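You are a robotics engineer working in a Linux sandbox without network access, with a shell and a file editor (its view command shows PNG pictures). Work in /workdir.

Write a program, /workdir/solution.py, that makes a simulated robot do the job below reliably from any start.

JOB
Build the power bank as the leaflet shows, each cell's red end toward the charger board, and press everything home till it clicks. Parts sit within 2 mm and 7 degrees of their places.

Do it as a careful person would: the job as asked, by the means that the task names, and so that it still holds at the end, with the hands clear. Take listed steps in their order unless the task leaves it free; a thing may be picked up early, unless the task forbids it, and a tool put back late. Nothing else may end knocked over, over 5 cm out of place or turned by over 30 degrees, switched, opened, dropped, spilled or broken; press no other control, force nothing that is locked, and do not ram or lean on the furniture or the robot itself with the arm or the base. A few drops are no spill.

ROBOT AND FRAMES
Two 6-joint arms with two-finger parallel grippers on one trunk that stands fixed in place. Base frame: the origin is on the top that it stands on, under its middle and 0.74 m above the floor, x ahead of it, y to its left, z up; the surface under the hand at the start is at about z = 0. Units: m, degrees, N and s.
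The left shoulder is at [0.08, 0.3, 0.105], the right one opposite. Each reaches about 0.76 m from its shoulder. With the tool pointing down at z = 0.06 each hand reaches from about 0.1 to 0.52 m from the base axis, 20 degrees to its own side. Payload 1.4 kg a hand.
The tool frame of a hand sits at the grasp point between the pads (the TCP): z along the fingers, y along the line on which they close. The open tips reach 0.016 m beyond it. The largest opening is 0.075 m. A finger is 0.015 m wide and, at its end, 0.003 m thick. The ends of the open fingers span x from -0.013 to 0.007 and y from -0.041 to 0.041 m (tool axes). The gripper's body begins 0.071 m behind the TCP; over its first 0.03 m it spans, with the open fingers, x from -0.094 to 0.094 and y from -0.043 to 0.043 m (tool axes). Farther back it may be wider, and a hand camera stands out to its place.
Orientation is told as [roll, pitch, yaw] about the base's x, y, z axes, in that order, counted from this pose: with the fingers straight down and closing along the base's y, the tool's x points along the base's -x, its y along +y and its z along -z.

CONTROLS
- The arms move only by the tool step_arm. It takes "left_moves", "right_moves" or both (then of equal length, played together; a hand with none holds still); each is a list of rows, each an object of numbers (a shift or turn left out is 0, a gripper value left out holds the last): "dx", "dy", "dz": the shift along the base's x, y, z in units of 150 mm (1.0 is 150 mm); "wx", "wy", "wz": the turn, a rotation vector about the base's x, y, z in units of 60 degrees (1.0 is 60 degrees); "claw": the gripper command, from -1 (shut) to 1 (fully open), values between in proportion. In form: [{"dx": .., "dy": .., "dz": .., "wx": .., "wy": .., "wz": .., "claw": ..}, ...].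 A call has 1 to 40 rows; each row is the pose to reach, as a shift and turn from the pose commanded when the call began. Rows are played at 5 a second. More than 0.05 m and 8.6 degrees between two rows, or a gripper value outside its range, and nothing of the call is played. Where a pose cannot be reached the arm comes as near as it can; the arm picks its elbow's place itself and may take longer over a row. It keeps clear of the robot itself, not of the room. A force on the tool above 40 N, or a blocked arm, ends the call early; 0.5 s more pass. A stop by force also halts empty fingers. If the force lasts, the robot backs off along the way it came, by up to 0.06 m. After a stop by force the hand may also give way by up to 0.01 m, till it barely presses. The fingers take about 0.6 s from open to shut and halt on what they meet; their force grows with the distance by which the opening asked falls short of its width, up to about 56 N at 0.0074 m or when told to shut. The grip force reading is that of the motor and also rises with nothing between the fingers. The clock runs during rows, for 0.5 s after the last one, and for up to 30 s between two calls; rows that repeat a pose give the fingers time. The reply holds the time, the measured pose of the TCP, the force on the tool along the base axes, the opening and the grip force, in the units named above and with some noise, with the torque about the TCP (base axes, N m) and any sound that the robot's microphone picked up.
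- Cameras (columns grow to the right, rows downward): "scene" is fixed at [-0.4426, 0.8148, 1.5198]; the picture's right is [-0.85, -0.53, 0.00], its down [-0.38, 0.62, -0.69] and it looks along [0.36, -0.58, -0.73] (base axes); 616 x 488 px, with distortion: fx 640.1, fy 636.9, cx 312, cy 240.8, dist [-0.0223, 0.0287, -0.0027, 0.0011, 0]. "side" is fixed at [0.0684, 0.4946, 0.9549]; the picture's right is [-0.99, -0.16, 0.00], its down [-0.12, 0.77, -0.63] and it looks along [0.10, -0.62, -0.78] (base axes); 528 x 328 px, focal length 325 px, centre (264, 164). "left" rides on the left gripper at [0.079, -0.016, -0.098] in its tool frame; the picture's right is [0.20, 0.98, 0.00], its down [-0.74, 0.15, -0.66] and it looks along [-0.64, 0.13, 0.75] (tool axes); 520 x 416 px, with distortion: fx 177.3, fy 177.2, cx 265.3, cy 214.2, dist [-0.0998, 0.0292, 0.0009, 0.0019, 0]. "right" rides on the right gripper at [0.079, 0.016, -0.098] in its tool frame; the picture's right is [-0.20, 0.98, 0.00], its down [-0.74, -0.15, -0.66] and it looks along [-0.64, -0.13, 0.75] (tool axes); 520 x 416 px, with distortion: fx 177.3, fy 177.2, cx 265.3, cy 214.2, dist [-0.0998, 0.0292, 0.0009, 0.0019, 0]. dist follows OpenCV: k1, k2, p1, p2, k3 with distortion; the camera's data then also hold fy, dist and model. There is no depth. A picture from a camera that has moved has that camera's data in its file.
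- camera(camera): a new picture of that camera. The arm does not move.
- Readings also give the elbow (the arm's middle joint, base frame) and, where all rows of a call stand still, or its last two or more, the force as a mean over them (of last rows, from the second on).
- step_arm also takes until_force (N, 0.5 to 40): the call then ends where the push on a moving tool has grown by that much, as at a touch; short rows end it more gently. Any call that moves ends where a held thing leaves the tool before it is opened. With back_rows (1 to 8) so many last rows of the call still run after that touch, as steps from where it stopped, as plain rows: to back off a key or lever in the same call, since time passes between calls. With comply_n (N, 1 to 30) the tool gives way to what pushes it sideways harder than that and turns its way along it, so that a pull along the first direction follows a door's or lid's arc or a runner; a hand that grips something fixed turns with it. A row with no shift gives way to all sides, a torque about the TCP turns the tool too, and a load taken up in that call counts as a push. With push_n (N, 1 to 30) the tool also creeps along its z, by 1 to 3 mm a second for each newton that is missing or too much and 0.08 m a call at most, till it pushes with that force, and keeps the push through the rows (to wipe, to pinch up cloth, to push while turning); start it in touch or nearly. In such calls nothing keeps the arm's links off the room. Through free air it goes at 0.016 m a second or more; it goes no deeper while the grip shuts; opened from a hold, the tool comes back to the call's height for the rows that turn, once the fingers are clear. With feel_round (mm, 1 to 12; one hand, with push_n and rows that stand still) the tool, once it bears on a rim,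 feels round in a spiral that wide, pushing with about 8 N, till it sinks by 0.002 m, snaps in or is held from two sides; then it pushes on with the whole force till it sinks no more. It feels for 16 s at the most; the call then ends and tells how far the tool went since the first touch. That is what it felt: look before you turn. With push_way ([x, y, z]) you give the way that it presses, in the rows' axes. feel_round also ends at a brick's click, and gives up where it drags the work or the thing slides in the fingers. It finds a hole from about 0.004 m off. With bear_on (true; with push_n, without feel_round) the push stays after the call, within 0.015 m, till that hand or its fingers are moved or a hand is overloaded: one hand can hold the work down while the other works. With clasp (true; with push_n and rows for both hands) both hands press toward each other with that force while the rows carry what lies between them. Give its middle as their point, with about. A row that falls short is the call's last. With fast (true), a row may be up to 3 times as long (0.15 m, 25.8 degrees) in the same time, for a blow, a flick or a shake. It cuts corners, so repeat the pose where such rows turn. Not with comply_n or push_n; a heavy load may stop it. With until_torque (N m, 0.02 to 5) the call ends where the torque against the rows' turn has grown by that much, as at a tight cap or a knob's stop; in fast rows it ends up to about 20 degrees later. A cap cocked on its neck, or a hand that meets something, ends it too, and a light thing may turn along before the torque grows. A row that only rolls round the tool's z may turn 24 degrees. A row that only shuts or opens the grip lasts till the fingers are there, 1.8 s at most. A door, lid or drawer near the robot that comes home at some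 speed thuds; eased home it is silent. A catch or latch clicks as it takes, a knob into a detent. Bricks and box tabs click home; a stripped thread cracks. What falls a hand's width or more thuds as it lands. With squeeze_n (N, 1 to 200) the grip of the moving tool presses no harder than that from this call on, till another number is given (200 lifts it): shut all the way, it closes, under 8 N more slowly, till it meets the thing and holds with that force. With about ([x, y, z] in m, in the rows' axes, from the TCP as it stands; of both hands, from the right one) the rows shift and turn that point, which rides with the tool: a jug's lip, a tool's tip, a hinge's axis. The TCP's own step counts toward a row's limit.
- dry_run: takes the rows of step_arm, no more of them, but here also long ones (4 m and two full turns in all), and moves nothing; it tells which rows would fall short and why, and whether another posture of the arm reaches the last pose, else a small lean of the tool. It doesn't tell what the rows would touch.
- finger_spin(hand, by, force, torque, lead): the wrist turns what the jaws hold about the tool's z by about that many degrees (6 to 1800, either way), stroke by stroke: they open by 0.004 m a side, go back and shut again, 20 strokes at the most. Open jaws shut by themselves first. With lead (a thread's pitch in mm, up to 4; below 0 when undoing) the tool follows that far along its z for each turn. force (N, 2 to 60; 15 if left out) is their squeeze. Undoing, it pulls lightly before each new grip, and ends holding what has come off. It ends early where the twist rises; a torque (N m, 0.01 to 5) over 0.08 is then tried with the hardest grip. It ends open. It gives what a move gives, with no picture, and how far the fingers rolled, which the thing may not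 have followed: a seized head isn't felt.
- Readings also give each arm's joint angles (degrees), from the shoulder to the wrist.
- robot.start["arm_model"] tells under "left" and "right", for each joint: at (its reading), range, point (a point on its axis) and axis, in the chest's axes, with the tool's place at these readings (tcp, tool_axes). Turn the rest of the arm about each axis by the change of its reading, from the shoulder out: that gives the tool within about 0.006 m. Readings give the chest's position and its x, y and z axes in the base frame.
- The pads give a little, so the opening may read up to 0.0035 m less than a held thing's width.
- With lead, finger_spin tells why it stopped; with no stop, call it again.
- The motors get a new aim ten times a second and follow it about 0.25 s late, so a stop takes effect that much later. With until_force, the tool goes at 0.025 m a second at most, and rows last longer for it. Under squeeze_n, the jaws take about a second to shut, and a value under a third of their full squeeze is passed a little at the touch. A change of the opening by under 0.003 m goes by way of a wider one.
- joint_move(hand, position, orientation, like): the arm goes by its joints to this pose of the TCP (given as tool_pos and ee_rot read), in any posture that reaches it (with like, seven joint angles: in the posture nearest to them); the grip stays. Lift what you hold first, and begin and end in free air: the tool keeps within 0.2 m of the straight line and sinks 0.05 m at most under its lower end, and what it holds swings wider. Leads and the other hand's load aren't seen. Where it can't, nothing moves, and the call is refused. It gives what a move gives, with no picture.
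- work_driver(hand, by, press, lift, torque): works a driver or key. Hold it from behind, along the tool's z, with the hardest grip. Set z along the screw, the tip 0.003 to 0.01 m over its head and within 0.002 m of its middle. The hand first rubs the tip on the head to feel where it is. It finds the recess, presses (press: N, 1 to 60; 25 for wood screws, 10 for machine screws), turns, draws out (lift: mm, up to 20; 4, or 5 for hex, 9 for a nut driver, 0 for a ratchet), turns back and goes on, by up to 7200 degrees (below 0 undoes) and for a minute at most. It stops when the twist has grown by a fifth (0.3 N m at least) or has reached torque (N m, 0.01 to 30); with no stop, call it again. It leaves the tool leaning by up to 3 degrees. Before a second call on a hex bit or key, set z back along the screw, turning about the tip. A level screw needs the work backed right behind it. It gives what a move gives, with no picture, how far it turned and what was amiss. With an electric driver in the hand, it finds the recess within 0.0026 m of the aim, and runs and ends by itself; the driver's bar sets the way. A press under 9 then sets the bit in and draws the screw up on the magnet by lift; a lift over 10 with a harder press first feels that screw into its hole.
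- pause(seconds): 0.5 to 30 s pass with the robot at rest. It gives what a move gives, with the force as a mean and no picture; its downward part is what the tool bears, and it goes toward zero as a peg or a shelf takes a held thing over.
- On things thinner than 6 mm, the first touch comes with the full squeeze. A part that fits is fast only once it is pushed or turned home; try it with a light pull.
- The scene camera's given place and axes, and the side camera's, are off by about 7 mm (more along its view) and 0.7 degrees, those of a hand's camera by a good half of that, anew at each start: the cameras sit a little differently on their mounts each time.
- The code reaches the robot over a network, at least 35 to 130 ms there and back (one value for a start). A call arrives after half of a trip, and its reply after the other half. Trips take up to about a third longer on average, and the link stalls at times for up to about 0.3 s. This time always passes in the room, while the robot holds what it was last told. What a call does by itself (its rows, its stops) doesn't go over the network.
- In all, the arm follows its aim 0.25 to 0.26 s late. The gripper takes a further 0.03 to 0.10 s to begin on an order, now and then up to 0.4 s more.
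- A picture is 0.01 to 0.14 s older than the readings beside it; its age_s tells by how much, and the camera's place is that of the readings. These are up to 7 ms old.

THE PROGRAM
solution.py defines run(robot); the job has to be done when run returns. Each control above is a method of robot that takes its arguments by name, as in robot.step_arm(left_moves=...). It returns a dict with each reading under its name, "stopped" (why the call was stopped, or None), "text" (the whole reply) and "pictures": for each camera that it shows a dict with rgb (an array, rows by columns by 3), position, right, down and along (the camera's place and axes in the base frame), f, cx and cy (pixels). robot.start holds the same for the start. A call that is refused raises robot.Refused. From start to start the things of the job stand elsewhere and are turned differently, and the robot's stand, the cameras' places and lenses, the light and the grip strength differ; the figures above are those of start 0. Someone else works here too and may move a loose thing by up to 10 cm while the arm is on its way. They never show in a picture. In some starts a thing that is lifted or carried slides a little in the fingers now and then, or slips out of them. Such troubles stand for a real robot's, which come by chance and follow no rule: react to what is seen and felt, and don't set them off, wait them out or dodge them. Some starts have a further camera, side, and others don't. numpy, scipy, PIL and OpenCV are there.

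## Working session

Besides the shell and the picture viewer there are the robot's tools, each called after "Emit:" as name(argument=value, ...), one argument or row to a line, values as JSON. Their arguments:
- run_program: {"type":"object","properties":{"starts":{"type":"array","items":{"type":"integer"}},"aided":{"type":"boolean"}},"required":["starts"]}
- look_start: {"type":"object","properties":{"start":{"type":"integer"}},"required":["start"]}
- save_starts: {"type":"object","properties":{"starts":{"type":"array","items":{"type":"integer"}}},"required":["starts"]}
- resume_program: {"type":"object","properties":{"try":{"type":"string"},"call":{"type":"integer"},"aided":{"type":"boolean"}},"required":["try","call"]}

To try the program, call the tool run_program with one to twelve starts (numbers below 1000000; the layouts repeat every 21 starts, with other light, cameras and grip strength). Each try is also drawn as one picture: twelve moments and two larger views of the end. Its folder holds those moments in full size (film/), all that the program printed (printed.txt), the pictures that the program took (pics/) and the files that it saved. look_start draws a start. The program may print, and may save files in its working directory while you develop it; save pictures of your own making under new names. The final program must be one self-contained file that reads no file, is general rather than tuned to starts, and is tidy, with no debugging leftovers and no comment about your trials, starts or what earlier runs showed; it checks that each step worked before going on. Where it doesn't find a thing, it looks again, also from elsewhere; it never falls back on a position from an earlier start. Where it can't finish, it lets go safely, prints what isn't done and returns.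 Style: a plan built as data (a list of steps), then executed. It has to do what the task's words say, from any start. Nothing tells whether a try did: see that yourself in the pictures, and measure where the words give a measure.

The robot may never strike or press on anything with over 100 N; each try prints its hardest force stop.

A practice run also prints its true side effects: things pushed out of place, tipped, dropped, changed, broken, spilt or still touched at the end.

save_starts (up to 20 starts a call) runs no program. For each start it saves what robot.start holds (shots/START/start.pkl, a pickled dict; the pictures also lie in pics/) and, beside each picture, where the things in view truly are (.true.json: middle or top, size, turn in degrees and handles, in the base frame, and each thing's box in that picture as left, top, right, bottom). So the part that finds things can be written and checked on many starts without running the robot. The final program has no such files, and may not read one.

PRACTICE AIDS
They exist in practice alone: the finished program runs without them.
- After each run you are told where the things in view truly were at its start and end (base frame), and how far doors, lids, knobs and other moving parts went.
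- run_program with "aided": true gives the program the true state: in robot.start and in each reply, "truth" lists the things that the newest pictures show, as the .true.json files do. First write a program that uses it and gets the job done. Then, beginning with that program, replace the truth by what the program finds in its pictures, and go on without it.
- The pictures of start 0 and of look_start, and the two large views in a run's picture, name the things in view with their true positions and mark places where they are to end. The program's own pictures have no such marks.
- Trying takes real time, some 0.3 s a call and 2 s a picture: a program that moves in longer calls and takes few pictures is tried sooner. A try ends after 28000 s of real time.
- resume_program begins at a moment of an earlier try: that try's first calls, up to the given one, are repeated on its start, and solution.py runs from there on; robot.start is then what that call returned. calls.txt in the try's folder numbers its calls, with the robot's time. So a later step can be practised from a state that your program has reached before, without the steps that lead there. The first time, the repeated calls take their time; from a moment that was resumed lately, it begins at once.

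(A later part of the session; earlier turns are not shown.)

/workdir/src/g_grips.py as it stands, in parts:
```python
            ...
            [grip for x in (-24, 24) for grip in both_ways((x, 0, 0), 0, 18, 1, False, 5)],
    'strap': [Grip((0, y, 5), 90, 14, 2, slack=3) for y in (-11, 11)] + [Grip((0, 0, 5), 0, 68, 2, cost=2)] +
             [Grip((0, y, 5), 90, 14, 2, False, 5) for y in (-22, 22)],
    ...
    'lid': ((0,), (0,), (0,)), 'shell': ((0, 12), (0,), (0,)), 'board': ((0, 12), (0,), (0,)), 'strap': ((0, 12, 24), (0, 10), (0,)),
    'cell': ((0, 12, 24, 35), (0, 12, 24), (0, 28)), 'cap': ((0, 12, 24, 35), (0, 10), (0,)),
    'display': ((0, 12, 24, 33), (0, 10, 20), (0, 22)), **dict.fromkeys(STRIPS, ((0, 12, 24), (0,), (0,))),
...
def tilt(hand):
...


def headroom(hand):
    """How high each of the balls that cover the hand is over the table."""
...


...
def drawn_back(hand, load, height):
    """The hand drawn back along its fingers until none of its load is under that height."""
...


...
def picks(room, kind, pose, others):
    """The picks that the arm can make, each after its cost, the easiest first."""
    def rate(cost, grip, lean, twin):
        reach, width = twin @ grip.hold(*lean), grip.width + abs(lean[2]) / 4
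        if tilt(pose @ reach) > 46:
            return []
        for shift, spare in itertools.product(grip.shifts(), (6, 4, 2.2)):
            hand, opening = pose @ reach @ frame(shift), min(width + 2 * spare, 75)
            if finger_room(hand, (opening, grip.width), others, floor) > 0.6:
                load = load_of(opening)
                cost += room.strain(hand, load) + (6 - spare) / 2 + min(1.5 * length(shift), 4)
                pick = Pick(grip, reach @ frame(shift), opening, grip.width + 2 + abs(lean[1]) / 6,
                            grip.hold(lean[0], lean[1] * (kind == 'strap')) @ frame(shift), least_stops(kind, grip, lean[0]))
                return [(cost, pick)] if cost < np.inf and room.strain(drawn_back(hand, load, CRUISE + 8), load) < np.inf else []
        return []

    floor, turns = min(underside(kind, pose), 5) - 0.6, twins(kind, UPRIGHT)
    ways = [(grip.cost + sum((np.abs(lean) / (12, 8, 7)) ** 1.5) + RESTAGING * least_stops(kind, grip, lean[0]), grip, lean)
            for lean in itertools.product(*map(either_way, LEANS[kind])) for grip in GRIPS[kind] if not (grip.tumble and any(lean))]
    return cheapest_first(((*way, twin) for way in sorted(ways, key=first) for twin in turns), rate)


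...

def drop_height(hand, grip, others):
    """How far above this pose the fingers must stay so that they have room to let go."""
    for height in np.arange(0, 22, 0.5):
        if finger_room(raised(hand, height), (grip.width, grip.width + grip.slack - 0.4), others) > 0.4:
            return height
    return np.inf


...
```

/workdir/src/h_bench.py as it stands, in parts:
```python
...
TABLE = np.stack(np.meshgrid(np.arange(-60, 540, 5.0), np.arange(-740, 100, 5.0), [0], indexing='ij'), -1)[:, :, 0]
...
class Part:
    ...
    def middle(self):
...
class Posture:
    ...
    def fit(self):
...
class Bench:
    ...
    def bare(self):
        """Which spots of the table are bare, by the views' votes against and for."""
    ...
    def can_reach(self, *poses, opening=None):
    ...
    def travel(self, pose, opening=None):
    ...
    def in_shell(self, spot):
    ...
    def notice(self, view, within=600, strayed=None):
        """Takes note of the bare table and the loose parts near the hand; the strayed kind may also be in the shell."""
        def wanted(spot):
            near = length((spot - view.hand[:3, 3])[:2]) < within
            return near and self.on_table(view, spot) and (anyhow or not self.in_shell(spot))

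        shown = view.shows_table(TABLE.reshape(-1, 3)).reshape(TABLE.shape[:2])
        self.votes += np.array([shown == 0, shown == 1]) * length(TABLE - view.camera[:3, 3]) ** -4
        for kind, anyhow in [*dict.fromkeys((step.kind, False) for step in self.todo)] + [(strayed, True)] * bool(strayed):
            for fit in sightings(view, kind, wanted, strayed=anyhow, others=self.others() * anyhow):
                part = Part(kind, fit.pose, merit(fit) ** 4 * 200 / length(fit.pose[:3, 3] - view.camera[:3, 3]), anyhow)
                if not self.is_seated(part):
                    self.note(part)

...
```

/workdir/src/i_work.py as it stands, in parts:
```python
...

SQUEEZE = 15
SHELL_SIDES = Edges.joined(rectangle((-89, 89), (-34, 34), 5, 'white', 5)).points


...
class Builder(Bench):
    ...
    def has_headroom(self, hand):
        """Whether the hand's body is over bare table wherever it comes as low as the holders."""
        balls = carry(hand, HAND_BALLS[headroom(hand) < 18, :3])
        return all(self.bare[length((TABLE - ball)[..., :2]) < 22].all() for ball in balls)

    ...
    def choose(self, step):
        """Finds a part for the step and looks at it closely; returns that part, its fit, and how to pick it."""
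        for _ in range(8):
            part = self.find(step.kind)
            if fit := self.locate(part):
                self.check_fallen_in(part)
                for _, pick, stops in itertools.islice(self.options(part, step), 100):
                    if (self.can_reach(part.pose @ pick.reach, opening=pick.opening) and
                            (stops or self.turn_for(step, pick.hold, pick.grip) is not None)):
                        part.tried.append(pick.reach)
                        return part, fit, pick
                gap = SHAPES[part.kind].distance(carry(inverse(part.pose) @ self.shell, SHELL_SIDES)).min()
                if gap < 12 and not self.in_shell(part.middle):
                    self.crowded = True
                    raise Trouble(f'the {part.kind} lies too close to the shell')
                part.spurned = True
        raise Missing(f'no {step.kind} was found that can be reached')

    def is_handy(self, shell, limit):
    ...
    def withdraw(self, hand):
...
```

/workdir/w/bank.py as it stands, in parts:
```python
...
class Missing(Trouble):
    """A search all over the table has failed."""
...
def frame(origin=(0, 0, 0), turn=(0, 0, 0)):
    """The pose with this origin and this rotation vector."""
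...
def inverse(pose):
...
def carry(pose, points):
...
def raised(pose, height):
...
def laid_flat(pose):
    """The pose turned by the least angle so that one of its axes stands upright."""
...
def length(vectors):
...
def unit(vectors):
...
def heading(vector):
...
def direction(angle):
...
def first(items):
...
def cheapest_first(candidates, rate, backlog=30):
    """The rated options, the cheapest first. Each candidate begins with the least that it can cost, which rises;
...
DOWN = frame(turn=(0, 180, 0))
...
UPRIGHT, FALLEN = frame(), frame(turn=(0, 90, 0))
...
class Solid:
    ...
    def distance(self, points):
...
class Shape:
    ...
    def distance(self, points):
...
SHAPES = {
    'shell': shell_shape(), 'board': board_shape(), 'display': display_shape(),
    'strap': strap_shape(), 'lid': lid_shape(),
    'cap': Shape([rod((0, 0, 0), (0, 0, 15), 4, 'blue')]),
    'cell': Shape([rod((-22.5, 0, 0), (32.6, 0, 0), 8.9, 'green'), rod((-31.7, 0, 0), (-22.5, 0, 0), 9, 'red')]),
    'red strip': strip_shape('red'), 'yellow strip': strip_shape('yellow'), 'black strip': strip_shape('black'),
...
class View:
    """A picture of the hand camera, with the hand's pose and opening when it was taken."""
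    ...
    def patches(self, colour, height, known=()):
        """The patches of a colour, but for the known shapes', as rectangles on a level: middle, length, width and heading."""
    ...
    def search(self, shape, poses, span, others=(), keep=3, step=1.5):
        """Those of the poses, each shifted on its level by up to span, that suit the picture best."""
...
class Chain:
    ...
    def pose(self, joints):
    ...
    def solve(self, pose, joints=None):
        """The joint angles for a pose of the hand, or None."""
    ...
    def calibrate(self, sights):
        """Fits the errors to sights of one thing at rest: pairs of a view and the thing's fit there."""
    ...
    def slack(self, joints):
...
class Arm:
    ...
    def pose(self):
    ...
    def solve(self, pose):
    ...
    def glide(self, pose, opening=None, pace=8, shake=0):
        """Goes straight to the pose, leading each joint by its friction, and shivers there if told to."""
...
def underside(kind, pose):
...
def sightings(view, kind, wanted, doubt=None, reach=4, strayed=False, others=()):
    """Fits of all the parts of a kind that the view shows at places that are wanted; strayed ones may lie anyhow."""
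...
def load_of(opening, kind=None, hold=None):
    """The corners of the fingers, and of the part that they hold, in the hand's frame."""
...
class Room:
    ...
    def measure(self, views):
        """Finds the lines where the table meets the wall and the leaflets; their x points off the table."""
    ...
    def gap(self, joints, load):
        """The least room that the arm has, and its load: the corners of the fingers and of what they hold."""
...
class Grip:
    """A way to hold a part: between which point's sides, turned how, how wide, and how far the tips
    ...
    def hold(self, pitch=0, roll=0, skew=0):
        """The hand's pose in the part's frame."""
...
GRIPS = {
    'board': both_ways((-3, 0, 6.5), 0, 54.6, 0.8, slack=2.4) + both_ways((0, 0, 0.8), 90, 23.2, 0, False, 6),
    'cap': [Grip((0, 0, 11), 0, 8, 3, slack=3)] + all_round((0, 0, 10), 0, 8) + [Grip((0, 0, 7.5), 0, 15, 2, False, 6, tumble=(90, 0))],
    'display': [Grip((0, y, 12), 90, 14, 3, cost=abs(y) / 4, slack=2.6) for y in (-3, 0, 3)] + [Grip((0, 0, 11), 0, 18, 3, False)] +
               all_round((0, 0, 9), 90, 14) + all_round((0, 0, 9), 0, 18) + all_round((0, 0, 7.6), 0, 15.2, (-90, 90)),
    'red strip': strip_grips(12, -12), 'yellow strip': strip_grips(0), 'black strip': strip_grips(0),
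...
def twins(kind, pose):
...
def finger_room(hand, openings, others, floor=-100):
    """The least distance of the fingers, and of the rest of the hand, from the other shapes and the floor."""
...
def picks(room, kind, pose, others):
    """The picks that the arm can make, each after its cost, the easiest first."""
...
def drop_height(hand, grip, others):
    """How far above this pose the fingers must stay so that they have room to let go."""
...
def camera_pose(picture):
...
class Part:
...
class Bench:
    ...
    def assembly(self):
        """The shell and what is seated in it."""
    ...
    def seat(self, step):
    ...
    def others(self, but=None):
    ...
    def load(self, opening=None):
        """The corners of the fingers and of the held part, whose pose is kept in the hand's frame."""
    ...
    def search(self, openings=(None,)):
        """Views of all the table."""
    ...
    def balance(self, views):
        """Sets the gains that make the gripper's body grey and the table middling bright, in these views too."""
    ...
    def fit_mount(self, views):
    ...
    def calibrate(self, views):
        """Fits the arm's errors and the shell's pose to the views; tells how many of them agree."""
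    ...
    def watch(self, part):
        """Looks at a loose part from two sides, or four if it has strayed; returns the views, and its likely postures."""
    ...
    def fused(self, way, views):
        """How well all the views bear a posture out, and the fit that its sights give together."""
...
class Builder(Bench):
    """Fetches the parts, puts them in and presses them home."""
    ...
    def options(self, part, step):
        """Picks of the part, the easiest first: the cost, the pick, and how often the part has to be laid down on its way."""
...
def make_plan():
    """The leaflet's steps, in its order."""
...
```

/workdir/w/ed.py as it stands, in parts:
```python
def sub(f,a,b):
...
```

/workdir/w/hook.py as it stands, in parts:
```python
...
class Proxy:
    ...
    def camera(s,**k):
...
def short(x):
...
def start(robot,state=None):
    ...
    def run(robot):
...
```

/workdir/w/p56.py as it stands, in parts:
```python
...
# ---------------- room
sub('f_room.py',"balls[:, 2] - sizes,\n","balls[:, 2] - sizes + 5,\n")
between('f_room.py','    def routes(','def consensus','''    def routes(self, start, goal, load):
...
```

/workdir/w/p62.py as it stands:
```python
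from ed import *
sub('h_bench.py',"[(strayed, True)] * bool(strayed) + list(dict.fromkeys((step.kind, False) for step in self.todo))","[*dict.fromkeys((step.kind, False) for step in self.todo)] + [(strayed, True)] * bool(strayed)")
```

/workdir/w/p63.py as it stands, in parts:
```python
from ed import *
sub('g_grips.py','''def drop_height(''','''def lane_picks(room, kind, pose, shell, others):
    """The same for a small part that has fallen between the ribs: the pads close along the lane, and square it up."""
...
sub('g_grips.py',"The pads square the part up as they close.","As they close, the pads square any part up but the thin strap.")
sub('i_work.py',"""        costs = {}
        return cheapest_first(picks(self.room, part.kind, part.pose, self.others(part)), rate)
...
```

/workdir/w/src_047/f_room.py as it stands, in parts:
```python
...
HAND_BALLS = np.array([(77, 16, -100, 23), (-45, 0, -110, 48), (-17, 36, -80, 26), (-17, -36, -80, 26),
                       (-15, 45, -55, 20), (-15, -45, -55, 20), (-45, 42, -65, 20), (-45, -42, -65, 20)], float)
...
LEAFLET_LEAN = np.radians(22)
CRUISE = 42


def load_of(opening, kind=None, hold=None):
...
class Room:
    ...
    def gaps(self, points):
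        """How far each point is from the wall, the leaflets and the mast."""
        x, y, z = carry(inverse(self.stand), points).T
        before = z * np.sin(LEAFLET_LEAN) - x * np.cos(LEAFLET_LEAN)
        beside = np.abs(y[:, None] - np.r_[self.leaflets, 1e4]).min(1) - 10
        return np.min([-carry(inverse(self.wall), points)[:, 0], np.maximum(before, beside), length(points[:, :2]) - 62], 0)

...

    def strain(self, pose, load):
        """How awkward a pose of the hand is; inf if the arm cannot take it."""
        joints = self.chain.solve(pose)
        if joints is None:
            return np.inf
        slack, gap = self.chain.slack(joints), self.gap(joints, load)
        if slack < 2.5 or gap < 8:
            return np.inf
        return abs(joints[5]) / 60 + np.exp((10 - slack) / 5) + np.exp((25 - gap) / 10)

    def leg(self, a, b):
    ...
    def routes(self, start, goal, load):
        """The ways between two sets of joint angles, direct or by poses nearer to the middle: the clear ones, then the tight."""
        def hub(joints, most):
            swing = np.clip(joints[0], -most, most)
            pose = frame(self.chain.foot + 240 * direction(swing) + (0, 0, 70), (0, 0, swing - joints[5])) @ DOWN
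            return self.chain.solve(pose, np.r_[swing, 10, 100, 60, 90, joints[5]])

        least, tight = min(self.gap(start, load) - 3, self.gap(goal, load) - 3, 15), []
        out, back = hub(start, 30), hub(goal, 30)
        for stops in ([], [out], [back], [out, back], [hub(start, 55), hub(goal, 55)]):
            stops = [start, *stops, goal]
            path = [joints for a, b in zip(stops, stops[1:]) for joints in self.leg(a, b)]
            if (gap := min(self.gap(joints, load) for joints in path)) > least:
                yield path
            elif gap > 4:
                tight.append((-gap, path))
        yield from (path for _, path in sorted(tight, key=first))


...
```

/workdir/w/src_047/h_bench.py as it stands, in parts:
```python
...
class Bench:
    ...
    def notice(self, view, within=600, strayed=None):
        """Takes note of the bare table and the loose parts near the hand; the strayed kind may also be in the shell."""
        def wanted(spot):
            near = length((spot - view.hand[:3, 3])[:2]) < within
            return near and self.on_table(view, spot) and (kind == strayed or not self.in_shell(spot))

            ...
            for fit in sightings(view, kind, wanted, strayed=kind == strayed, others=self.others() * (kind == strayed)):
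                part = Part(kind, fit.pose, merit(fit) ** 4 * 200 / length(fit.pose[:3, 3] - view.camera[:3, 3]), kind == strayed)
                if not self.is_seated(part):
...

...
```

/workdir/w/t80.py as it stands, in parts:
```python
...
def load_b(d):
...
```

```bash
cd /workdir/w; grep -n -A22 "^def finger_points" ../src/*.py | cut -d- -f3- | head -50; grep -n "^SKIN\|^FINGER" -A3 ../src/*.py; cat > t85.py <<'E'
from t80 import *
b=load_b('046_start90'); plan=make_plan(); b.done=plan[:12]; step=plan[12]
for depth in (2,2.5,3,3.5,4):
    print(depth,[[drop_height(b.seat(step)@(g:=Grip((0,y,5),90,14,depth,slack=3)).hold(p,r),g,b.assembly()) for p,r in ((0,0),(0,10),(12,0),(-12,0),(24,0))] for y in (-11,11)])
E
python t85.py; grep -h -B1 -A3 "make_up" /workdir/runs/047_start1{10,12,14,15}/log.txt | grep -A4 -B4 "pick_up strap" | cut -c1-170 | head -60
```

```text
../src/b_shapes.py:142:def finger_points(side, opening):
    """A finger's front and back corners, inside and outside, at its tip, its knee and its root."""
    levels = ((0, 7, -6.9, 0, 2.8), (-26.7, 6.9, -29, 1.3, 7.7), (-51, 7.1, -49.6, 2.5, 17.7))
    return np.array([[(x, side * (opening / 2 + y), z) for x in (front, back) for y in (inner, outer)]
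                     for z, front, back, inner, outer in levels])


def finger_edges(opening):
    """The fingers' outline as the hand camera sees it, when nearly shut or fully open."""
    pieces = []
    for side in (-1, 1):
        tip, knee, root = finger_points(side, opening)
        inner = 2 if side < 0 or opening > 55 else 0
        for a, b, start, end, inward, step in (
                (tip[1], knee[1], 0.15, 0.85, (0, -side, 0), 2), (knee[1], root[1], 0.1, 1, (0, -side, 0), 2),
                (tip[0], tip[1], 0.35, 0.65, (-1, 0, 0), 0.2), (tip[inner], root[inner], 0.1, 0.8, (0, side, 0), 3)):
            pieces.append(line(a + start * (b - a), a + end * (b - a), inward, 'black', step))
    return Edges.joined(pieces)


def finger_skin(side):
    """Points all over a finger of the shut hand, a little longer and thicker than it looks."""
    corners = finger_points(side, 0)
../src/b_shapes.py:172:SKIN = {side: finger_skin(side) for side in (-1, 1)}
../src/b_shapes.py:173:FINGERS = {side: Shape([Solid(finger_points(side, 0)[k:k + 2].reshape(-1, 3)) for k in (0, 1)])
../src/b_shapes.py-174-           for side in (-1, 1)}
../src/b_shapes.py-175-GRIPPER = Shape([box((-70, 8), (-62, 62), (-130, -51))])
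../src/b_shapes.py-176-
2 [[np.float64(2.5), np.float64(4.5), np.float64(3.5), np.float64(3.5), np.float64(4.0)], [np.float64(2.5), np.float64(4.5), np.float64(3.5), np.float64(3.5), np.float64(4.0)]]
2.5 [[np.float64(3.0), np.float64(5.0), np.float64(4.0), np.float64(4.0), np.float64(4.5)], [np.float64(3.0), np.float64(5.0), np.float64(4.0), np.float64(4.0), np.float64(4.5)]]
3 [[np.float64(3.5), np.float64(5.5), np.float64(4.5), np.float64(4.5), np.float64(4.5)], [np.float64(3.5), np.float64(5.5), np.float64(4.5), np.float64(4.5), np.float64(4.5)]]
3.5 [[np.float64(4.0), np.float64(6.0), np.float64(4.5), np.float64(5.0), np.float64(5.0)], [np.float64(4.0), np.float64(6.0), np.float64(4.5), np.float64(5.0), np.float64(5.0)]]
4 [[np.float64(4.5), np.float64(6.5), np.float64(5.0), np.float64(5.0), np.float64(5.5)], [np.float64(4.5), np.float64(6.5), np.float64(5.0), np.float64(5.0), np.float64(5.5)]]
[818 1323s]   glide P(329.3,-559.2,13.8 h-170.8 t10.0) pace=6 shake=0.60 -> None err [ 0.3  -0.11  0.16 -0.05 -0.16  0.1 ] F [ 1.2 -0.6  1. ]
[818 1323s]   make_up P(329.3,-559.2,13.8 h-170.8 t10.0) 1.60  -> None err [ 0.3  -0.11  0.16 -0.05 -0.16  0.1 ] F [ 1.2 -0.6  1. ]
[819 1325s]   grip 0 15  -> None 13.2 at P(329.4,-559.3,13.9 h-170.7 t10.1)
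[820 1327s]   glide P(329.3,-559.2,25.8 h-170.8 t10.0)  -> None err [-0.35  1.62 -2.4   0.27  0.29  0.19] F [ 0.6 -0.7 -1.8]
[820 1327s]  pick_up strap@P(318.3,-560.6,10.8 h99.2 t0.0) Pick(P(-0.3,-11.0,3.0 h90.0 t10.0) y90 w14 o26 ())  -> None 
--
[835 1353s]  lower P(259.9,-224.9,24.3 h178.4 t0.5)  -> True 
[835 1353s]  make_up P(259.9,-224.9,24.9 h178.4 t0.5) 0.80  -> None err [-0.19 -0.19  0.    0.02  0.   -0.14] F [1.3 1.  0.5]
[836 1353s]   sight_held v836 arr [13]  -> True Fit(P(248.5,-225.2,21.4 h-91.9 t0.2) s0.98 v0.63) held P(11.7,-0.0,3.4 h-90.0 t0.5) EST (-21.5,-0.2,23.8) y180 t0 TRUE (-2
--
[862 1393s]   glide P(406.3,-545.3,13.7 h-170.8 t0.1) pace=6 shake=0.60 -> None err [ 0.3   0.69  0.85  0.02 -0.15  0.2 ] F [0.1 1.  0. ]
[862 1393s]   make_up P(406.3,-545.3,13.7 h-170.8 t0.1) 1.60  -> None err [ 0.3   0.69  0.85  0.02 -0.15  0.2 ] F [0.1 1.  0. ]
[863 1396s]   grip 0 15  -> None 13.5 at P(406.3,-544.8,14.5 h-170.7 t0.0)
[864 1398s]   glide P(406.3,-545.3,25.7 h-170.8 t0.1)  -> None err [-0.61  0.86 -0.8   0.16  0.17  0.09] F [ 0.9 -1.   0. ]
[864 1398s]  pick_up strap@P(417.2,-543.5,10.7 h99.2 t0.1) Pick(P(0.0,11.0,3.0 h90.0 t0.0) y90 w14 o26 ())  -> None 
--
[873 1412s]  lower P(239.7,-153.5,23.4 h178.6 t0.5)  -> True 
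[873 1412s]  make_up P(239.7,-153.5,23.6 h178.6 t0.5) 0.80  -> None err [ 0.13 -0.19  0.   -0.07 -0.02  0.08] F [-1.8  0.2  0.1]
[874 1412s]   sight_held v874 arr [14]  -> True Fit(P(250.6,-154.2,19.7 h-91.4 t0.3) s1.00 v0.37) held P(-10.6,0.0,4.1 h-90.0 t0.7) EST (48.6,-0.3,22.5) y-180 t0 TRUE (49
--
[937 1569s]   glide P(312.0,-609.5,13.5 h-176.4 t0.1) pace=6 shake=0.60 -> None err [-0.36 -0.95  0.5  -0.16 -0.16 -0.1 ] F [-0.5  1.1 -0.8]
[937 1569s]   make_up P(312.0,-609.5,13.5 h-176.4 t0.1) 1.60  -> None err [-0.36 -0.95  0.5  -0.16 -0.16 -0.1 ] F [-0.5  1.1 -0.8]
[938 1572s]   grip 0 15  -> None 13.4 at P(311.7,-610.4,14.1 h-176.5 t0.2)
[939 1574s]   glide P(312.0,-609.5,25.5 h-176.4 t0.1)  -> None err [-0.04 -0.63 -2.17  0.02  0.04  0.01] F [-0.1 -1.  -0.7]
[939 1574s]  pick_up strap@P(301.0,-610.2,10.5 h93.6 t0.1) Pick(P(-0.0,-11.0,3.0 h90.0 t0.0) y90 w14 o26 ())  -> None 
--
[951 1593s]  lower P(69.8,-550.9,26.1 h94.2 t1.5)  -> True 
[951 1593s]  make_up P(69.8,-550.9,27.1 h94.2 t1.5) 0.80  -> None err [ 0.21 -0.52  0.   -0.05  0.03 -0.  ] F [0.6 1.1 0.6]
[952 1593s]   sight_held v952 arr [13]  -> True Fit(P(68.7,-541.6,23.2 h-176.4 t0.7) s1.00 v0.62) held P(10.5,-0.0,3.5 h-90.0 t1.2) EST (-21.3,-1.1,24.1) y180 t0 TRUE (-2
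--
[980 1634s]   glide P(390.3,-604.9,13.8 h-176.4 t0.2) pace=6 shake=0.60 -> None err [-0.73  0.37 -0.45  0.17  0.16 -0.03] F [ 0.5  0.2 -0.5]
[980 1634s]   make_up P(390.3,-604.9,13.8 h-176.4 t0.2) 1.60  -> None err [-0.73  0.37 -0.45  0.17  0.16 -0.03] F [ 0.5  0.2 -0.5]
[981 1636s]   grip 0 15  -> None 13.7 at P(390.5,-604.7,12.9 h-176.3 t0.2)
[982 1638s]   glide P(390.3,-604.9,25.8 h-176.4 t0.2)  -> None err [ 1.05 -0.71  5.05 -0.39 -0.46  0.06] F [-1.2 -0.1 -0.7]
[982 1638s]  pick_up strap@P(401.3,-604.2,10.8 h93.6 t0.2) Pick(P(0.0,11.0,3.0 h90.0 t0.0) y90 w14 o26 ())  -> None 
--
[1002 1674s]  lower P(138.8,-523.3,25.6 h94.4 t0.6)  -> True 
[1002 1674s]  make_up P(138.8,-523.3,25.9 h94.4 t0.6) 0.80  -> None err [-0.3  -0.08  0.   -0.02 -0.   -0.  ] F [-0.1  0.9  1.1]
[1003 1674s]   sight_held v1003 arr [14]  -> True Fit(P(139.4,-535.5,24.4 h-175.7 t0.3) s1.00 v0.39) held P(-11.7,0.0,1.4 h-90.0 t0.4) EST (48.7,-0.6,25.4) y-180 t0 TRUE 
--
[649 926s]    glide P(275.2,-674.3,13.7 h-156.8 t10.0)  -> None err [ 0.   -0.35  1.26 -0.1   0.    0.01] F [-0.1 -1.7  0.6]
[649 926s]   make_up P(275.2,-674.3,13.7 h-156.8 t10.0) 1.60  -> None err [ 0.   -0.35  1.26 -0.1   0.    0.01] F [-0.1 -1.7  0.6]
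[650 928s]   grip 0 15  -> None 13.1 at P(275.2,-674.9,14.7 h-156.8 t10.2)
[651 930s]   glide P(275.2,-674.3,25.7 h-156.8 t10.0)  -> None err [-0.57 -0.25 -3.27  0.32  0.27  0.01] F [ 0.8 -0.5  0.9]
[651 930s]  pick_up strap@P(265.0,-678.3,10.7 h113.2 t0.1) Pick(P(-0.3,-11.0,3.0 h90.0 t10.0) y90 w14 o26 ())  -> None 
--
[667 958s]  lower P(280.2,-304.0,23.5 h173.5 t0.6)  -> True 
[667 958s]  make_up P(280.2,-304.0,24.1 h173.5 t0.6) 0.80  -> None err [ 0.35 -0.28  0.   -0.03 -0.18 -0.04] F [0.8 0.5 0.6]
[668 958s]   sight_held v668 arr [13]  -> True Fit(P(268.9,-303.3,19.2 h-97.1 t0.4) s1.00 v0.54) held P(11.7,-0.0,4.5 h-90.0 t0.7) EST (-20.6,0.4,22.1) y-0 t0 TRUE (-21.1
--
[692 989s]   glide P(366.8,-634.3,13.7 h-156.6 t0.1) pace=6 shake=0.60 -> None err [-1.41  0.26 -1.66  0.32  0.13 -0.09] F [-4.1  3.7 -1. ]
[692 989s]   make_up P(366.8,-634.3,13.7 h-156.6 t0.1) 1.60  -> None err [-1.41  0.26 -1.66  0.32  0.13 -0.09] F [-4.1  3.7 -1. ]
[693 992s]   grip 0 15  -> None 13.6 at P(367.2,-635.1,15.1 h-156.7 t0.2)
[694 993s]   glide P(366.8,-634.3,25.7 h-156.6 t0.1)  -> None err [-1.54  0.24 -1.36  0.32  0.13 -0.19] F [-2.8  2.7 -1.2]
[694 993s]  pick_up strap@P(356.7,-638.7,10.7 h113.4 t0.1) Pick(P(-0.0,-11.0,3.0 h90.0 t0.0) y90 w14 o26 ())  -> None 
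--
[704 1007s]   glide P(271.6,-373.5,24.4 h173.5 t1.5)  -> None err [ 0.    0.07 -0.71 -0.    0.08  0.12] F [-0.1 -1.5 -0.5]
[704 1007s]  make_up P(271.6,-373.5,24.4 h173.5 t1.5) 0.80  -> None err [ 0.    0.07 -0.71 -0.    0.08  0.12] F [-0.1 -1.5 -0.5]
[705 1007s]   sight_held v705 arr [14]  -> True Fit(P(260.5,-372.8,19.0 h-96.6 t0.6) s1.00 v0.48) held P(11.2,-0.0,4.5 h-90.0 t1.7) EST (49.3,0.0,21.7) y0 t0 TRUE (49.4,-
```

Emit:
save_starts(
  starts=[132],
)

```text
shots/132: start.pkl, pics/000_scene.true.json, pics/000_right.true.json, pics/000_left.true.json, pics/000_side.true.json
```

```bash
cd /workdir/w; cat data.py | head -30; cat ed.py; cat show.py | head -60; cat ../runs/048_start132/pics/880_right.json | head -c 900
```

```text
from show import *
from hook import NAME
def views_of(d):
    for f in sorted(glob.glob(d+'/v*.pkl'),key=lambda f:int(f.split('/v')[-1][:-4])):
        v=pickle.load(open(f,'rb')); v.rgb=v.rgb.astype(np.float32); v.dir=d; yield v
def tpose(kind,t):
    P=truth_pose(t)
    if kind=='cell': P[2,3]=1000*t['centre'][2]
    return P
def bench_of(d,tag=0):
    b,n=pickle.load(open(d+'/state_%s.pkl'%tag,'rb'))
    if not hasattr(b,'done'): b.done=make_plan()[:len(b.seated)]; b.crowded=False; b.arm.pops=0
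    return b,n
def to_vision(d):
    b,n=bench_of(d)
    for v in views_of(d):
        sh=[t for t in (v.truth or []) if 'bank shell' in t['name']]
        if sh and v.n<=n: T=truth_pose(sh[0])
        if v.n>n: break
    return raised(levelled(b.shell)@inverse(T),.7),b
def true_parts(v,M,kind): return [M@tpose(kind,t) for t in (v.truth or []) if NAME[kind] in t['name'] and (t['tilt']<10 or kind=='cell')]
def sub(f,a,b):
    f='/workdir/src/'+f; s=open(f).read(); assert s.count(a)==1,(f,a,s.count(a)); open(f,'w').write(s.replace(a,b))
def between(f,a,b,new):
    f='/workdir/src/'+f; s=open(f).read(); i=s.index(a); j=s.index(b,i) if b else len(s); open(f,'w').write(s[:i]+new+s[j:])
from dev import *
import glob
def load(run,n):
    r,s=str(run).split('_') if '_' in str(run) else (run,'*')
    d=glob.glob('/workdir/runs/%03d_start%s'%(int(r),s))[0]; v=pickle.load(open(f'{d}/v{n}.pkl','rb')); v.rgb=v.rgb.astype(np.float32); return v
def crop(v,box,size,items=(),gam=.7):
    im=(255*(np.clip(v.rgb,0,255)/255)**gam).astype(np.uint8); x0,y0,x1,y1=box; sc=size/(x1-x0)
    o=cv2.resize(im[y0:y1,x0:x1],None,fx=sc,fy=sc,interpolation=cv2.INTER_CUBIC)
    for shape,pose in items:
        e=v.edges(shape,pose)[0]
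        if len(e):
            for p in v.traced(e,pose)[0]: cv2.circle(o,(int(((p[0]-x0+.5)*sc-.5)*16),int(((p[1]-y0+.5)*sc-.5)*16)),12,(255,0,255),-1,cv2.LINE_AA,4)
    return o
def around_point(v,p,half=60):
    u=np.clip(v.pixels(np.array(p,float)),(half,half*3//4),(520-half,416-half*3//4)).astype(int); return (u[0]-half,u[1]-half*3//4,u[0]+half,u[1]+half*3//4)
if __name__=='__main__':
    # show.py run_start n1,n2 [x0,y0,x1,y1 | @x,y,z,half] [raw|both]
    run=sys.argv[1]; ns=sys.argv[2].split(','); spec=sys.argv[3] if len(sys.argv)>3 else '110,40,410,260'; ims=[];lab=[]
    both=len(sys.argv)>4 and sys.argv[4]=='both'; raw=len(sys.argv)>4 and sys.argv[4]=='raw'
    for n in ns:
        v=load(run,n); last={}
        if spec[0]=='@': q=list(map(float,spec[1:].split(','))); box=around_point(v,q[:3],int(q[3]))
        else: box=tuple(map(int,spec.split(',')))
        for k,f in v.fits:
            if k not in last or f.support>=last[k].support-.1: last[k]=f
        size=600 if len(ns)*(1+both)<=4 else 420
        if both or raw: ims.append(crop(v,box,size)); lab.append(n)
        if not raw: ims.append(crop(v,box,size,[(SHAPES[k],f.pose) for k,f in last.items() if f.support>.3])); lab.append(n)
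    sheet(ims,min(len(ims),2 if size==600 else 3),'/workdir/w/a.png',labels=lab)
{"position": [0.275, -0.4714, 0.1636], "right": [0.5089, 0.8608, 0.004], "down": [0.6387, -0.3807, 0.6687], "along": [0.5771, -0.3378, -0.7435], "f": 177.3, "cx": 265.3, "cy": 214.2, "fy": 177.2, "dist": [-0.0998, 0.0292, 0.0009, 0.0019, 0], "model": "radial", "age_s": 0.1}
```

```bash
cd /workdir/w; cat > pure.py <<'E'
"""Offline Builder from a pure run's pictures (needs shots/START/start.pkl)."""
from data import *
import json, types
def pure(run):
    r,s=run.split('_'); d='/workdir/runs/%03d_start%s/pics/'%(int(r),s)
    robot=types.SimpleNamespace(start=pickle.load(open('/workdir/shots/%s/start.pkl'%s,'rb')))
    b=Builder(robot,make_plan()); N=sorted(int(f.split('/')[-1].split('_')[0]) for f in glob.glob(d+'*_right.json'))[1:]
    def view(n,opening=75):
        j=json.load(open(d+'%03d_right.json'%n)); rgb=cv2.imread(d+'%03d_right.png'%n)[...,::-1]
        j['position']=np.array(j['position']); pose=camera_pose(j)@inverse(b.given); u,_,vt=np.linalg.svd(pose[:3,:3]); pose[:3,:3]=u@vt
        q=b.arm.told.solve(pose); v=View(rgb*b.gains,b.lens,q,b.arm.chain.pose(q),b.mount,opening); v.n=n; return v
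    V=[view(n,(75,15)[k%2]) for k,n in enumerate(N[:15])]; b.balance(V[:4]); b.fit_mount(V[:4]); b.calibrate(V[:4]); print('agree',b.calibrate(V)); b.room.measure(V+[view(n,15) for n in N[15:24]])
    b.view,b.N=view,N
    return b
E
cat > t86.py <<'E'
from pure import *
from hook import short
b=pure('48_132'); b.todo=b.todo[12:]
def test(first,ns,pose):
    it=iter(ns); b.looks_from=lambda *a:(b.view(n) for n in it)
    part=Part('strap',pose,9,True); b.loose=[part]
    views,ways=b.watch(part)
    for w in ways:
        s,f=b.fused(w,views); print('  ',w.askew,len(w.sights),round(s,2),short(f),np.degrees(np.arcsin(f.pose[2,:2])).round())
    return views,f
P=frame((275.8,-542.3,10.7),(0,0,-99.9))
V,f=test(0,[880,883,886,890],P)
test(0,[943,946,949],P)
test(0,[967,970,973],P)
for v in V:
    for f in sightings(v,'strap',lambda s:length(s[:2]-P[:2,3])<50,strayed=True): print(v.n,short(f),np.degrees(np.arcsin(f.pose[2,:2])).round())
    print(v.n,[(np.round(a[1]),np.round(a[2])) for a in v.patches('orange',10)])
E
python t86.py
```

```text
agree 10
   True 4 2.73 Fit(P(277.6,-549.0,5.6 h-106.5 t26.6) s0.95 v1.00) [-27.  -0.]
   True 4 2.77 Fit(P(277.6,-549.0,5.6 h-106.5 t26.8) s0.95 v1.00) [-27.  -0.]
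   True 4 2.75 Fit(P(277.6,-549.0,5.6 h-106.5 t26.7) s0.95 v1.00) [-27.  -0.]
   True 4 2.72 Fit(P(277.6,-548.9,5.6 h-106.5 t26.9) s0.95 v1.00) [-27.  -0.]
   True 4 2.75 Fit(P(277.6,-549.0,5.6 h-106.5 t26.7) s0.95 v1.00) [-27.  -0.]
   False 2 0.7 Fit(P(272.6,-550.9,10.5 h-106.5 t0.0) s0.85 v1.00) [-0. -0.]
   True 3 2.02 Fit(P(276.3,-549.5,6.3 h-106.4 t26.1) s0.95 v1.00) [-26.   0.]
   True 3 2.05 Fit(P(276.2,-549.5,6.4 h-106.4 t25.9) s0.95 v1.00) [-26.   0.]
   True 3 2.05 Fit(P(276.3,-549.5,6.3 h-106.4 t25.8) s0.95 v1.00) [-26.   0.]
   True 3 2.05 Fit(P(276.3,-549.5,6.3 h-106.4 t26.0) s0.95 v1.00) [-26.   0.]
   False 2 1.27 Fit(P(274.2,-550.9,7.8 h-106.5 t0.1) s0.83 v1.00) [-0. -0.]
   True 3 2.38 Fit(P(274.7,-555.2,4.9 h-103.7 t19.2) s1.00 v1.00) [-19.   1.]
   True 3 2.38 Fit(P(274.7,-555.2,4.9 h-103.7 t19.1) s1.00 v1.00) [-19.   1.]
   True 3 2.38 Fit(P(274.7,-555.2,4.9 h-103.7 t19.3) s1.00 v1.00) [-19.   1.]
   True 3 2.36 Fit(P(274.7,-555.2,4.9 h-103.7 t19.4) s1.00 v1.00) [-19.   1.]
   False 2 1.71 Fit(P(273.1,-556.4,4.7 h-103.8 t0.1) s0.93 v1.00) [-0. -0.]
   False 2 1.7 Fit(P(271.8,-556.2,5.9 h-103.7 t0.1) s0.90 v1.00) [-0.  0.]
880 Fit(P(279.0,-549.7,3.3 h-105.7 t28.6) s1.00 v1.00) [-29.   0.]
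880 [(np.float64(69.0), np.float64(15.0))]
883 Fit(P(273.9,-549.6,6.3 h-106.9 t22.8) s1.00 v1.00) [-23.  -3.]
883 [(np.float64(70.0), np.float64(16.0))]
886 Fit(P(279.9,-550.2,3.1 h-106.2 t25.5) s0.95 v1.00) [-25.   1.]
886 [(np.float64(74.0), np.float64(15.0))]
890 Fit(P(279.3,-548.9,6.7 h-106.1 t26.6) s0.97 v1.00) [-27.   0.]
890 [(np.float64(70.0), np.float64(13.0))]
```

```bash
cd /workdir/w; cat > t86.py <<'E'
from pure import *
from hook import short
b=pure('48_132'); b.done=b.todo[:13]; b.todo=b.todo[13:]; step=b.todo[0]
print(short(b.room.wall),short(b.shell))
b.votes[1]=1
P=frame((277.6,-549.0,5.6),(0,0,-106.5))@frame(turn=(0,27,0)); print(P[2,:3])
part=Part('strap',P,9,True); b.loose=[part]
for c,p in itertools.islice(picks(b.room,'strap',P,b.others(part)),10): print(round(c,1),short(p),short(P@p.reach))
print([(round(c),s) for c,p,s in itertools.islice(b.options(part,step),10)])
floor=min(underside('strap',P),5)-.6; print(floor)
for g in GRIPS['strap']:
  for tw in twins('strap',UPRIGHT):
    for lean in itertools.product((0,24,-24),(0,10,-10,20,-20),(0,)):
        H=P@tw@g.hold(*lean); j=b.arm.chain.solve(H)
        if j is not None and b.arm.chain.slack(j)>2.5 and g.point[1]>=0: print(g.point,g.width,lean,short(H),'room %.1f gap %.0f'%(finger_room(H,(min(75,g.width+4.4),g.width),[],floor),b.room.gap(j,load_of(26))))
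E
python t86.py | head -70; grep -h " fused" ../runs/04[67]*/log.txt | head -3
```

```text
agree 10
P(59.9,-644.0,0.0 h-90.0 t0.0) P(237.9,-183.1,0.0 h-156.8 t0.0)
[-0.45  0.    0.89]
[]
1.8220665018231728
(0, 11, 5) 14 (0, 0, 0) P(287.8,-553.4,8.3 h163.5 t27.0) room -0.9 gap -88
(0, 11, 5) 14 (0, 10, 0) P(287.7,-553.7,8.1 h163.5 t17.0) room 0.9 gap -60
(0, 11, 5) 14 (0, 20, 0) P(287.6,-554.1,8.1 h163.5 t7.0) room 2.9 gap -29
(0, 11, 5) 14 (-24, 0, 0) P(288.5,-553.7,8.4 h152.1 t35.5) room -3.2 gap -71
(0, 11, 5) 14 (-24, 10, 0) P(288.4,-554.0,8.3 h152.1 t28.3) room -1.5 gap -42
(0, 11, 5) 14 (-24, -10, 0) P(288.6,-553.4,8.6 h152.1 t43.7) room -4.5 gap -97
(0, 11, 5) 14 (-24, 20, 0) P(288.3,-554.4,8.2 h152.1 t23.1) room 0.3 gap -11
(0, 11, 5) 14 (-24, -20, 0) P(288.6,-553.2,8.8 h152.1 t52.4) room -5.6 gap -118
(0, 11, 5) 14 (24, 20, 0) P(267.5,-546.9,8.8 h-27.9 t52.4) room -5.5 gap -74
(0, 0, 5) 68 (0, 0, 0) P(277.2,-550.3,8.3 h73.5 t27.0) room 1.7 gap -108
(0, 0, 5) 68 (0, -10, 0) P(277.5,-550.4,8.3 h73.5 t28.7) room -4.4 gap -100
(0, 0, 5) 68 (0, -20, 0) P(277.9,-550.6,8.4 h73.5 t33.1) room -10.2 gap -89
(0, 0, 5) 68 (24, -20, 0) P(278.0,-550.0,8.9 h73.5 t53.7) room -14.2 gap -130
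(0, 0, 5) 68 (-24, 0, 0) P(277.0,-551.1,8.1 h73.5 t3.0) room 4.1 gap -43
(0, 0, 5) 68 (-24, 10, 0) P(276.7,-551.0,8.1 h73.5 t10.4) room -2.7 gap -50
(0, 0, 5) 68 (-24, -10, 0) P(277.3,-551.2,8.1 h73.5 t10.4) room -2.7 gap -35
(0, 0, 5) 68 (-24, 20, 0) P(276.3,-550.9,8.2 h73.5 t20.2) room -9.3 gap -56
(0, 0, 5) 68 (-24, -20, 0) P(277.6,-551.3,8.2 h73.5 t20.2) room -9.3 gap -26
(0, 0, 5) 68 (24, -10, 0) P(276.7,-551.0,8.1 h-106.5 t10.4) room -2.8 gap -9
(0, 0, 5) 68 (24, -20, 0) P(276.3,-550.9,8.2 h-106.5 t20.2) room -9.3 gap -14
(0, 22, 5) 14 (0, 0, 0) P(298.3,-556.6,8.3 h163.5 t27.0) room -0.9 gap -91
(0, 22, 5) 14 (0, 10, 0) P(298.2,-556.9,8.1 h163.5 t17.0) room 0.9 gap -63
(0, 22, 5) 14 (0, 20, 0) P(298.1,-557.2,8.1 h163.5 t7.0) room 2.9 gap -32
(0, 22, 5) 14 (-24, 0, 0) P(299.1,-556.9,8.4 h152.1 t35.5) room -3.2 gap -74
(0, 22, 5) 14 (-24, 10, 0) P(299.0,-557.2,8.3 h152.1 t28.3) room -1.5 gap -45
(0, 22, 5) 14 (-24, -10, 0) P(299.1,-556.6,8.6 h152.1 t43.7) room -4.5 gap -100
(0, 22, 5) 14 (-24, 20, 0) P(298.8,-557.5,8.2 h152.1 t23.1) room 0.3 gap -14
(0, 22, 5) 14 (-24, -20, 0) P(299.2,-556.3,8.8 h152.1 t52.4) room -5.6 gap -122
(0, 22, 5) 14 (24, 20, 0) P(257.0,-543.8,8.8 h-27.9 t52.4) room -5.5 gap -73
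[75 69s]    fused flat(2) (v72 v75)  -> (1.44 Fit(P(263.8,-113.7,13.7 h-94.5 t0.0) s0.84 v1.00)) 
[123 138s]    fused flat(2) (v120 v123)  -> (2.00 Fit(P(438.5,-32.9,0.6 h11.9 t0.0) s1.00 v1.00)) 
[123 138s]    fused flat(2) (v120 v123)  -> (2.00 Fit(P(438.5,-32.9,0.6 h64.0 t0.1) s1.00 v1.00)) 
```

```bash
cd /workdir/w; cat > t87.py <<'E'
import re,glob,sys,collections,numpy as np
R=collections.defaultdict(list)
for f in sorted(glob.glob('/workdir/runs/04[67]*/log.txt')):
    cur=[]
    for l in open(f):
        if m:=re.search(r'fused (\w+)\((\d)\) \(([^)]*)\)\s+-> \(([\d.]+)',l): cur.append((float(m[4]),len(m[3].split()),m[1],int(m[2])))
        elif m:=re.search(r'\] +locate ([a-z ]+)@',l):
            if cur and all(c[2]=='flat' for c in cur): s=max(cur); R[m[1]].append((round(s[0]/s[1],2),s[1],s[3],f.split('/')[3][-7:]))
            cur=[]
for k,v in R.items(): print(k,len(v),'median',np.median([x[0] for x in v]),sorted(v)[:5])
E
python t87.py; grep -n -A8 "^def laid_flat\|^def cheapest_first\|^def direction" ../src/*.py | cut -d- -f3- | head -60
```

```text
board 23 median 0.69 [(0.38, 2, 2, 'start97'), (0.4, 2, 2, 'start94'), (0.45, 2, 2, 'start92'), (0.6, 2, 2, 'tart110'), (0.6, 2, 2, 'tart115')]
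cap 23 median 1.0 [(0.53, 3, 2, 'start95'), (0.82, 2, 2, 'start85'), (0.82, 2, 2, 'start91'), (0.82, 2, 2, 'start92'), (0.83, 2, 2, 'tart112')]
display 21 median 0.96 [(0.86, 2, 2, 'start97'), (0.91, 2, 2, 'start95'), (0.93, 2, 2, 'tart109'), (0.93, 2, 2, 'tart114'), (0.94, 2, 2, 'start91')]
red strip 21 median 0.39 [(0.28, 2, 2, 'tart115'), (0.28, 2, 2, 'tart119'), (0.31, 2, 2, 'tart120'), (0.33, 2, 2, 'start84'), (0.33, 2, 2, 'start85')]
yellow strip 21 median 0.38 [(0.33, 2, 2, 'start85'), (0.33, 2, 2, 'start90'), (0.33, 2, 2, 'tart115'), (0.34, 2, 2, 'start99'), (0.34, 2, 2, 'tart109')]
black strip 21 median 0.79 [(0.59, 3, 2, 'start85'), (0.6, 2, 2, 'start97'), (0.64, 2, 2, 'tart114'), (0.66, 3, 2, 'tart109'), (0.68, 2, 2, 'start90')]
cell 128 median 0.84 [(0.14, 5, 1, 'start91'), (0.56, 2, 2, 'start92'), (0.56, 2, 2, 'tart101'), (0.65, 2, 2, 'tart119'), (0.68, 2, 2, 'start84')]
strap 42 median 0.86 [(0.73, 2, 2, 'start85'), (0.73, 2, 2, 'tart114'), (0.74, 2, 2, 'start84'), (0.74, 2, 2, 'start85'), (0.76, 2, 2, 'start99')]
lid 21 median 0.98 [(0.94, 2, 2, 'tart117'), (0.94, 2, 2, 'tart123'), (0.95, 2, 2, 'start95'), (0.96, 2, 2, 'tart119'), (0.97, 2, 2, 'start90')]
../src/a_geom.py:86:def laid_flat(pose):
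    """The pose turned by the least angle so that one of its axes stands upright."""
    axis = pose[:3, np.abs(pose[2, :3]).argmax()]
    axis = axis * np.sign(axis[2])
    return turned(pose, angle_between(axis, UP) * unit(np.cross(axis, UP)))


def length(vectors):
    return np.sqrt(np.einsum('...i,...i', vectors, vectors))

../src/a_geom.py:106:def direction(angle):
    return np.array([np.cos(np.radians(angle)), np.sin(np.radians(angle)), 0])


def wrapped(angle):
    return (angle + 180) % 360 - 180


def angle_between(a, b):

../src/a_geom.py:122:def cheapest_first(candidates, rate, backlog=30):
    """The rated options, the cheapest first. Each candidate begins with the least that it can cost, which rises;
    its rating is a list of options that begin with their cost."""
    rated = []
    for candidate in candidates:
        while rated and (rated[0][0] < candidate[0] + 1 or len(rated) > backlog):
            yield rated.pop(0)
        rated = sorted(rated + rate(*candidate), key=first)
    yield from rated
```

```bash
cd /workdir/w; cp -r ../src src_048; cat > p64.py <<'E'
from ed import *
sub('g_grips.py',"'strap': [Grip((0, y, 5), 90, 14, 2, slack=3) for y in (-11, 11)]","'strap': [Grip((0, y, 5), 90, 14, 3, slack=3) for y in (-11, 11)]")
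sub('g_grips.py',"(12, 8, 7)) ** 1.5)","(12, 6.5, 7)) ** 1.5)")
sub('g_grips.py',"'cap': ((0, 12, 24, 35), (0, 10), (0,)),","'cap': ((0, 12, 24, 35, 44), (0, 10, 20), (0,)),")
sub('g_grips.py',"cost += room.strain(hand, load) + (6 - spare)","cost += room.strain(hand, load, TIGHT) + (6 - spare)")
sub('g_grips.py',"""                return [(cost, pick)] if cost < np.inf and room.strain(drawn_back(hand, load, CRUISE + 8), load) < np.inf else []""",
"""                clear = cost < np.inf and room.strain(drawn_back(hand, load, CRUISE + 8), load, TIGHT) < np.inf
                return [(cost, pick)] * bool(clear)""")
sub('f_room.py',"CRUISE = 42\n","CRUISE = 42\nAMPLE, TIGHT = 8, 1\n")
sub('f_room.py',".min(1) - 10\n",".min(1) - 6\n")
sub('f_room.py','''    def strain(self, pose, load):
        """How awkward a pose of the hand is; inf if the arm cannot take it."""''','''    def strain(self, pose, load, least=AMPLE):
        """How awkward a pose of the hand is; inf if the arm cannot take it with that much room."""''')
sub('f_room.py',"gap < 8:","gap < least:")
sub('f_room.py',"+ np.exp((25 - gap) / 10)\n","+ np.exp((25 - gap) / 10) + 3 * max(0, AMPLE - gap)\n")
sub('f_room.py',"            elif gap > 4:\n","            elif gap > min(least, 4) - 2 * (least < 4):\n") if 0 else None
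sub('h_bench.py',"length(fit.pose[:3, 3] - view.camera[:3, 3]), anyhow)","length(fit.pose[:3, 3] - view.camera[:3, 3]), kind == strayed)")
sub('i_work.py','''        """Whether the hand's body is over bare table wherever it comes as low as the holders."""
        balls = carry(hand, HAND_BALLS[headroom(hand) < 18, :3])
        return all(''','''        """Whether the hand's body clears the table, and is over bare table wherever it comes as low as the holders."""
        balls = carry(hand, HAND_BALLS[headroom(hand) < 18, :3])
        return headroom(hand).min() > 3 and all(''')
sub('i_work.py','''                part.spurned = True
        raise Missing(f'no {step.kind} was found that can be reached')
''','''                part.spurned = self.in_shell(part.middle) or not self.rake(part, step)
        raise Missing(f'no {step.kind} was found that can be reached')

    def strokes(self, part, step):
        """Ways to push a part to where it can be picked, each after its cost: the shut hand's first pose, and its shift."""
        others, flat = self.others(part), laid_flat(part.pose)
        flat = raised(flat, underside(part.kind, part.pose) - underside(part.kind, flat))
        for shift in (STROKE * direction(way) for way in range(0, 360, 30)):
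            pushed = Part(part.kind, frame(shift) @ flat)
            corners = carry(pushed.pose, SHAPES[part.kind].corners)
            if (not any(np.allclose(frame(shift), old) for old in part.tried) and
                    all(shape.distance(carry(inverse(pose), corners)).min() > 5 for shape, pose in others) and
                    (best := next(self.options(pushed, step), None))):
                rough = 1 - self.bare[length((TABLE - pushed.middle)[..., :2]) < 15].sum() / 28
                for cost, hand in itertools.islice(pushes(self.room, part, shift, others), 5):
                    if self.has_headroom(hand) and self.has_headroom(frame(shift) @ hand):
                        yield cost + best[0] / 4 + 8 * rough, hand, shift

    def rake(self, part, step):
        """Pushes a part that cannot be gripped where it lies a little way along; tells whether there was a way to."""
        self.loose.remove(part)
        strokes = sorted(self.strokes(part, step), key=first)
        self.loose.append(part)
        for _, hand, shift in strokes:
            if self.can_reach(hand, end := frame(shift) @ hand, opening=0):
                part.tried.append(frame(shift))
                part.strayed = True
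                self.travel(drawn_back(hand, load_of(0), CRUISE - 10), 0)
                self.arm.glide(hand, shake=0.6)
                self.arm.glide(end, pace=3)
                part.pose = frame(0.8 * shift) @ part.pose
                self.withdraw(frame(-0.1 * shift) @ end)
                return True
        return False
''')
sub('i_work.py',"SQUEEZE = 15\n","SQUEEZE = 15\nSTROKE = 40\n")
sub('g_grips.py','''def drop_height(''','''def pushes(room, part, shift, others):
    """Poses of the shut hand just behind a part, from which it can push the part by the shift: each after its cost, the best first."""
    def rate(cost, lean):
        for back in range(4, 120, 3):
            hand = frame(foot - back * unit(shift)) @ lean
            hand = raised(hand, foot[2] - carry(hand, load)[:, 2].min())
            if finger_room(hand, (0,), [part.body]) > 2:
                break
        path = [drawn_back(hand, load, CRUISE), hand, frame(shift / 2) @ hand, frame(shift) @ hand]
        if all(finger_room(pose, (0,), others) > 2 for pose in path) and room.strain(hand, load, TIGHT) < np.inf:
            cost += max(room.strain(pose, load, TIGHT) for pose in path)
            return [(cost, hand)] * bool(cost < np.inf)
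        return []

    load, foot = load_of(0), np.r_[part.middle[:2], max(underside(part.kind, part.pose), 0) + 3]
    leans = [frame(turn=(0, 0, heading(shift) + yaw)) @ frame(turn=(roll, pitch, 0)) @ DOWN for yaw in range(0, 360, 15)
             for pitch in either_way((0, 15, 30, 44)) for roll in either_way((0, 15, 30))]
    leans = [(tilt(lean) / 10 + 4 * abs(lean[:3, 0] @ unit(shift)), lean) for lean in leans
             if tilt(lean) < 47 and room.strain(frame(foot) @ lean, load, TIGHT - 6) < np.inf]
    return cheapest_first(sorted(leans, key=first), rate, 10)


def drop_height(''')
E
python p64.py; cd ..; sh w/mk.sh; cd w; cat > t88.py <<'E'
from pure import *
from hook import short
import time,t80
def show(b,part,step):
    t=time.time(); b.loose=[]
    print('picks',[(round(c),s,short(part.pose@p.reach)) for c,p,s in itertools.islice(b.options(part,step),3)],round(time.time()-t))
    t=time.time(); S=sorted(b.strokes(part,step),key=first); print(len(S),'strokes',round(time.time()-t))
    for c,h,s in S[:6]: print('  ',round(c,1),short(h),s.round(),'gap %.0f'%b.room.gap(b.arm.chain.solve(h),load_of(0)))
b=pure('48_132'); b.done=b.todo[:13]; b.todo=b.todo[13:]; step=b.todo[0]
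for n in b.N[:24]: b.notice(b.view(n,15),0)
show(b,Part('strap',frame((277.6,-549.0,5.6),(0,0,-106.5))@frame(turn=(0,27,0)),9,True),step)
b=t80.load_b('046_start84')
for p in ((605,-124,.7),(570,-130,.7),(630,-110,.7)): show(b,Part('cap',frame(p),9,True),make_plan()[1])
E
python t88.py
```

```text
agree 10
picks [] 1
60 strokes 31
   4.4 P(277.2,-572.3,6.1 h180.0 t15.0) [ 0. 40.  0.] gap 22
   4.4 P(267.7,-566.8,7.9 h152.0 t21.2) [20. 35.  0.] gap 25
   4.8 P(277.2,-569.3,7.9 h-178.0 t21.2) [ 0. 40.  0.] gap 26
   4.9 P(269.2,-564.2,6.1 h165.0 t15.0) [20. 35.  0.] gap 25
   5.0 P(277.2,-566.3,7.9 h167.0 t21.2) [ 0. 40.  0.] gap 29
   5.1 P(267.7,-566.8,7.9 h137.0 t21.2) [20. 35.  0.] gap 23
picks [] 8
0 strokes 102
picks [] 7
0 strokes 90
picks [] 8
0 strokes 109
```

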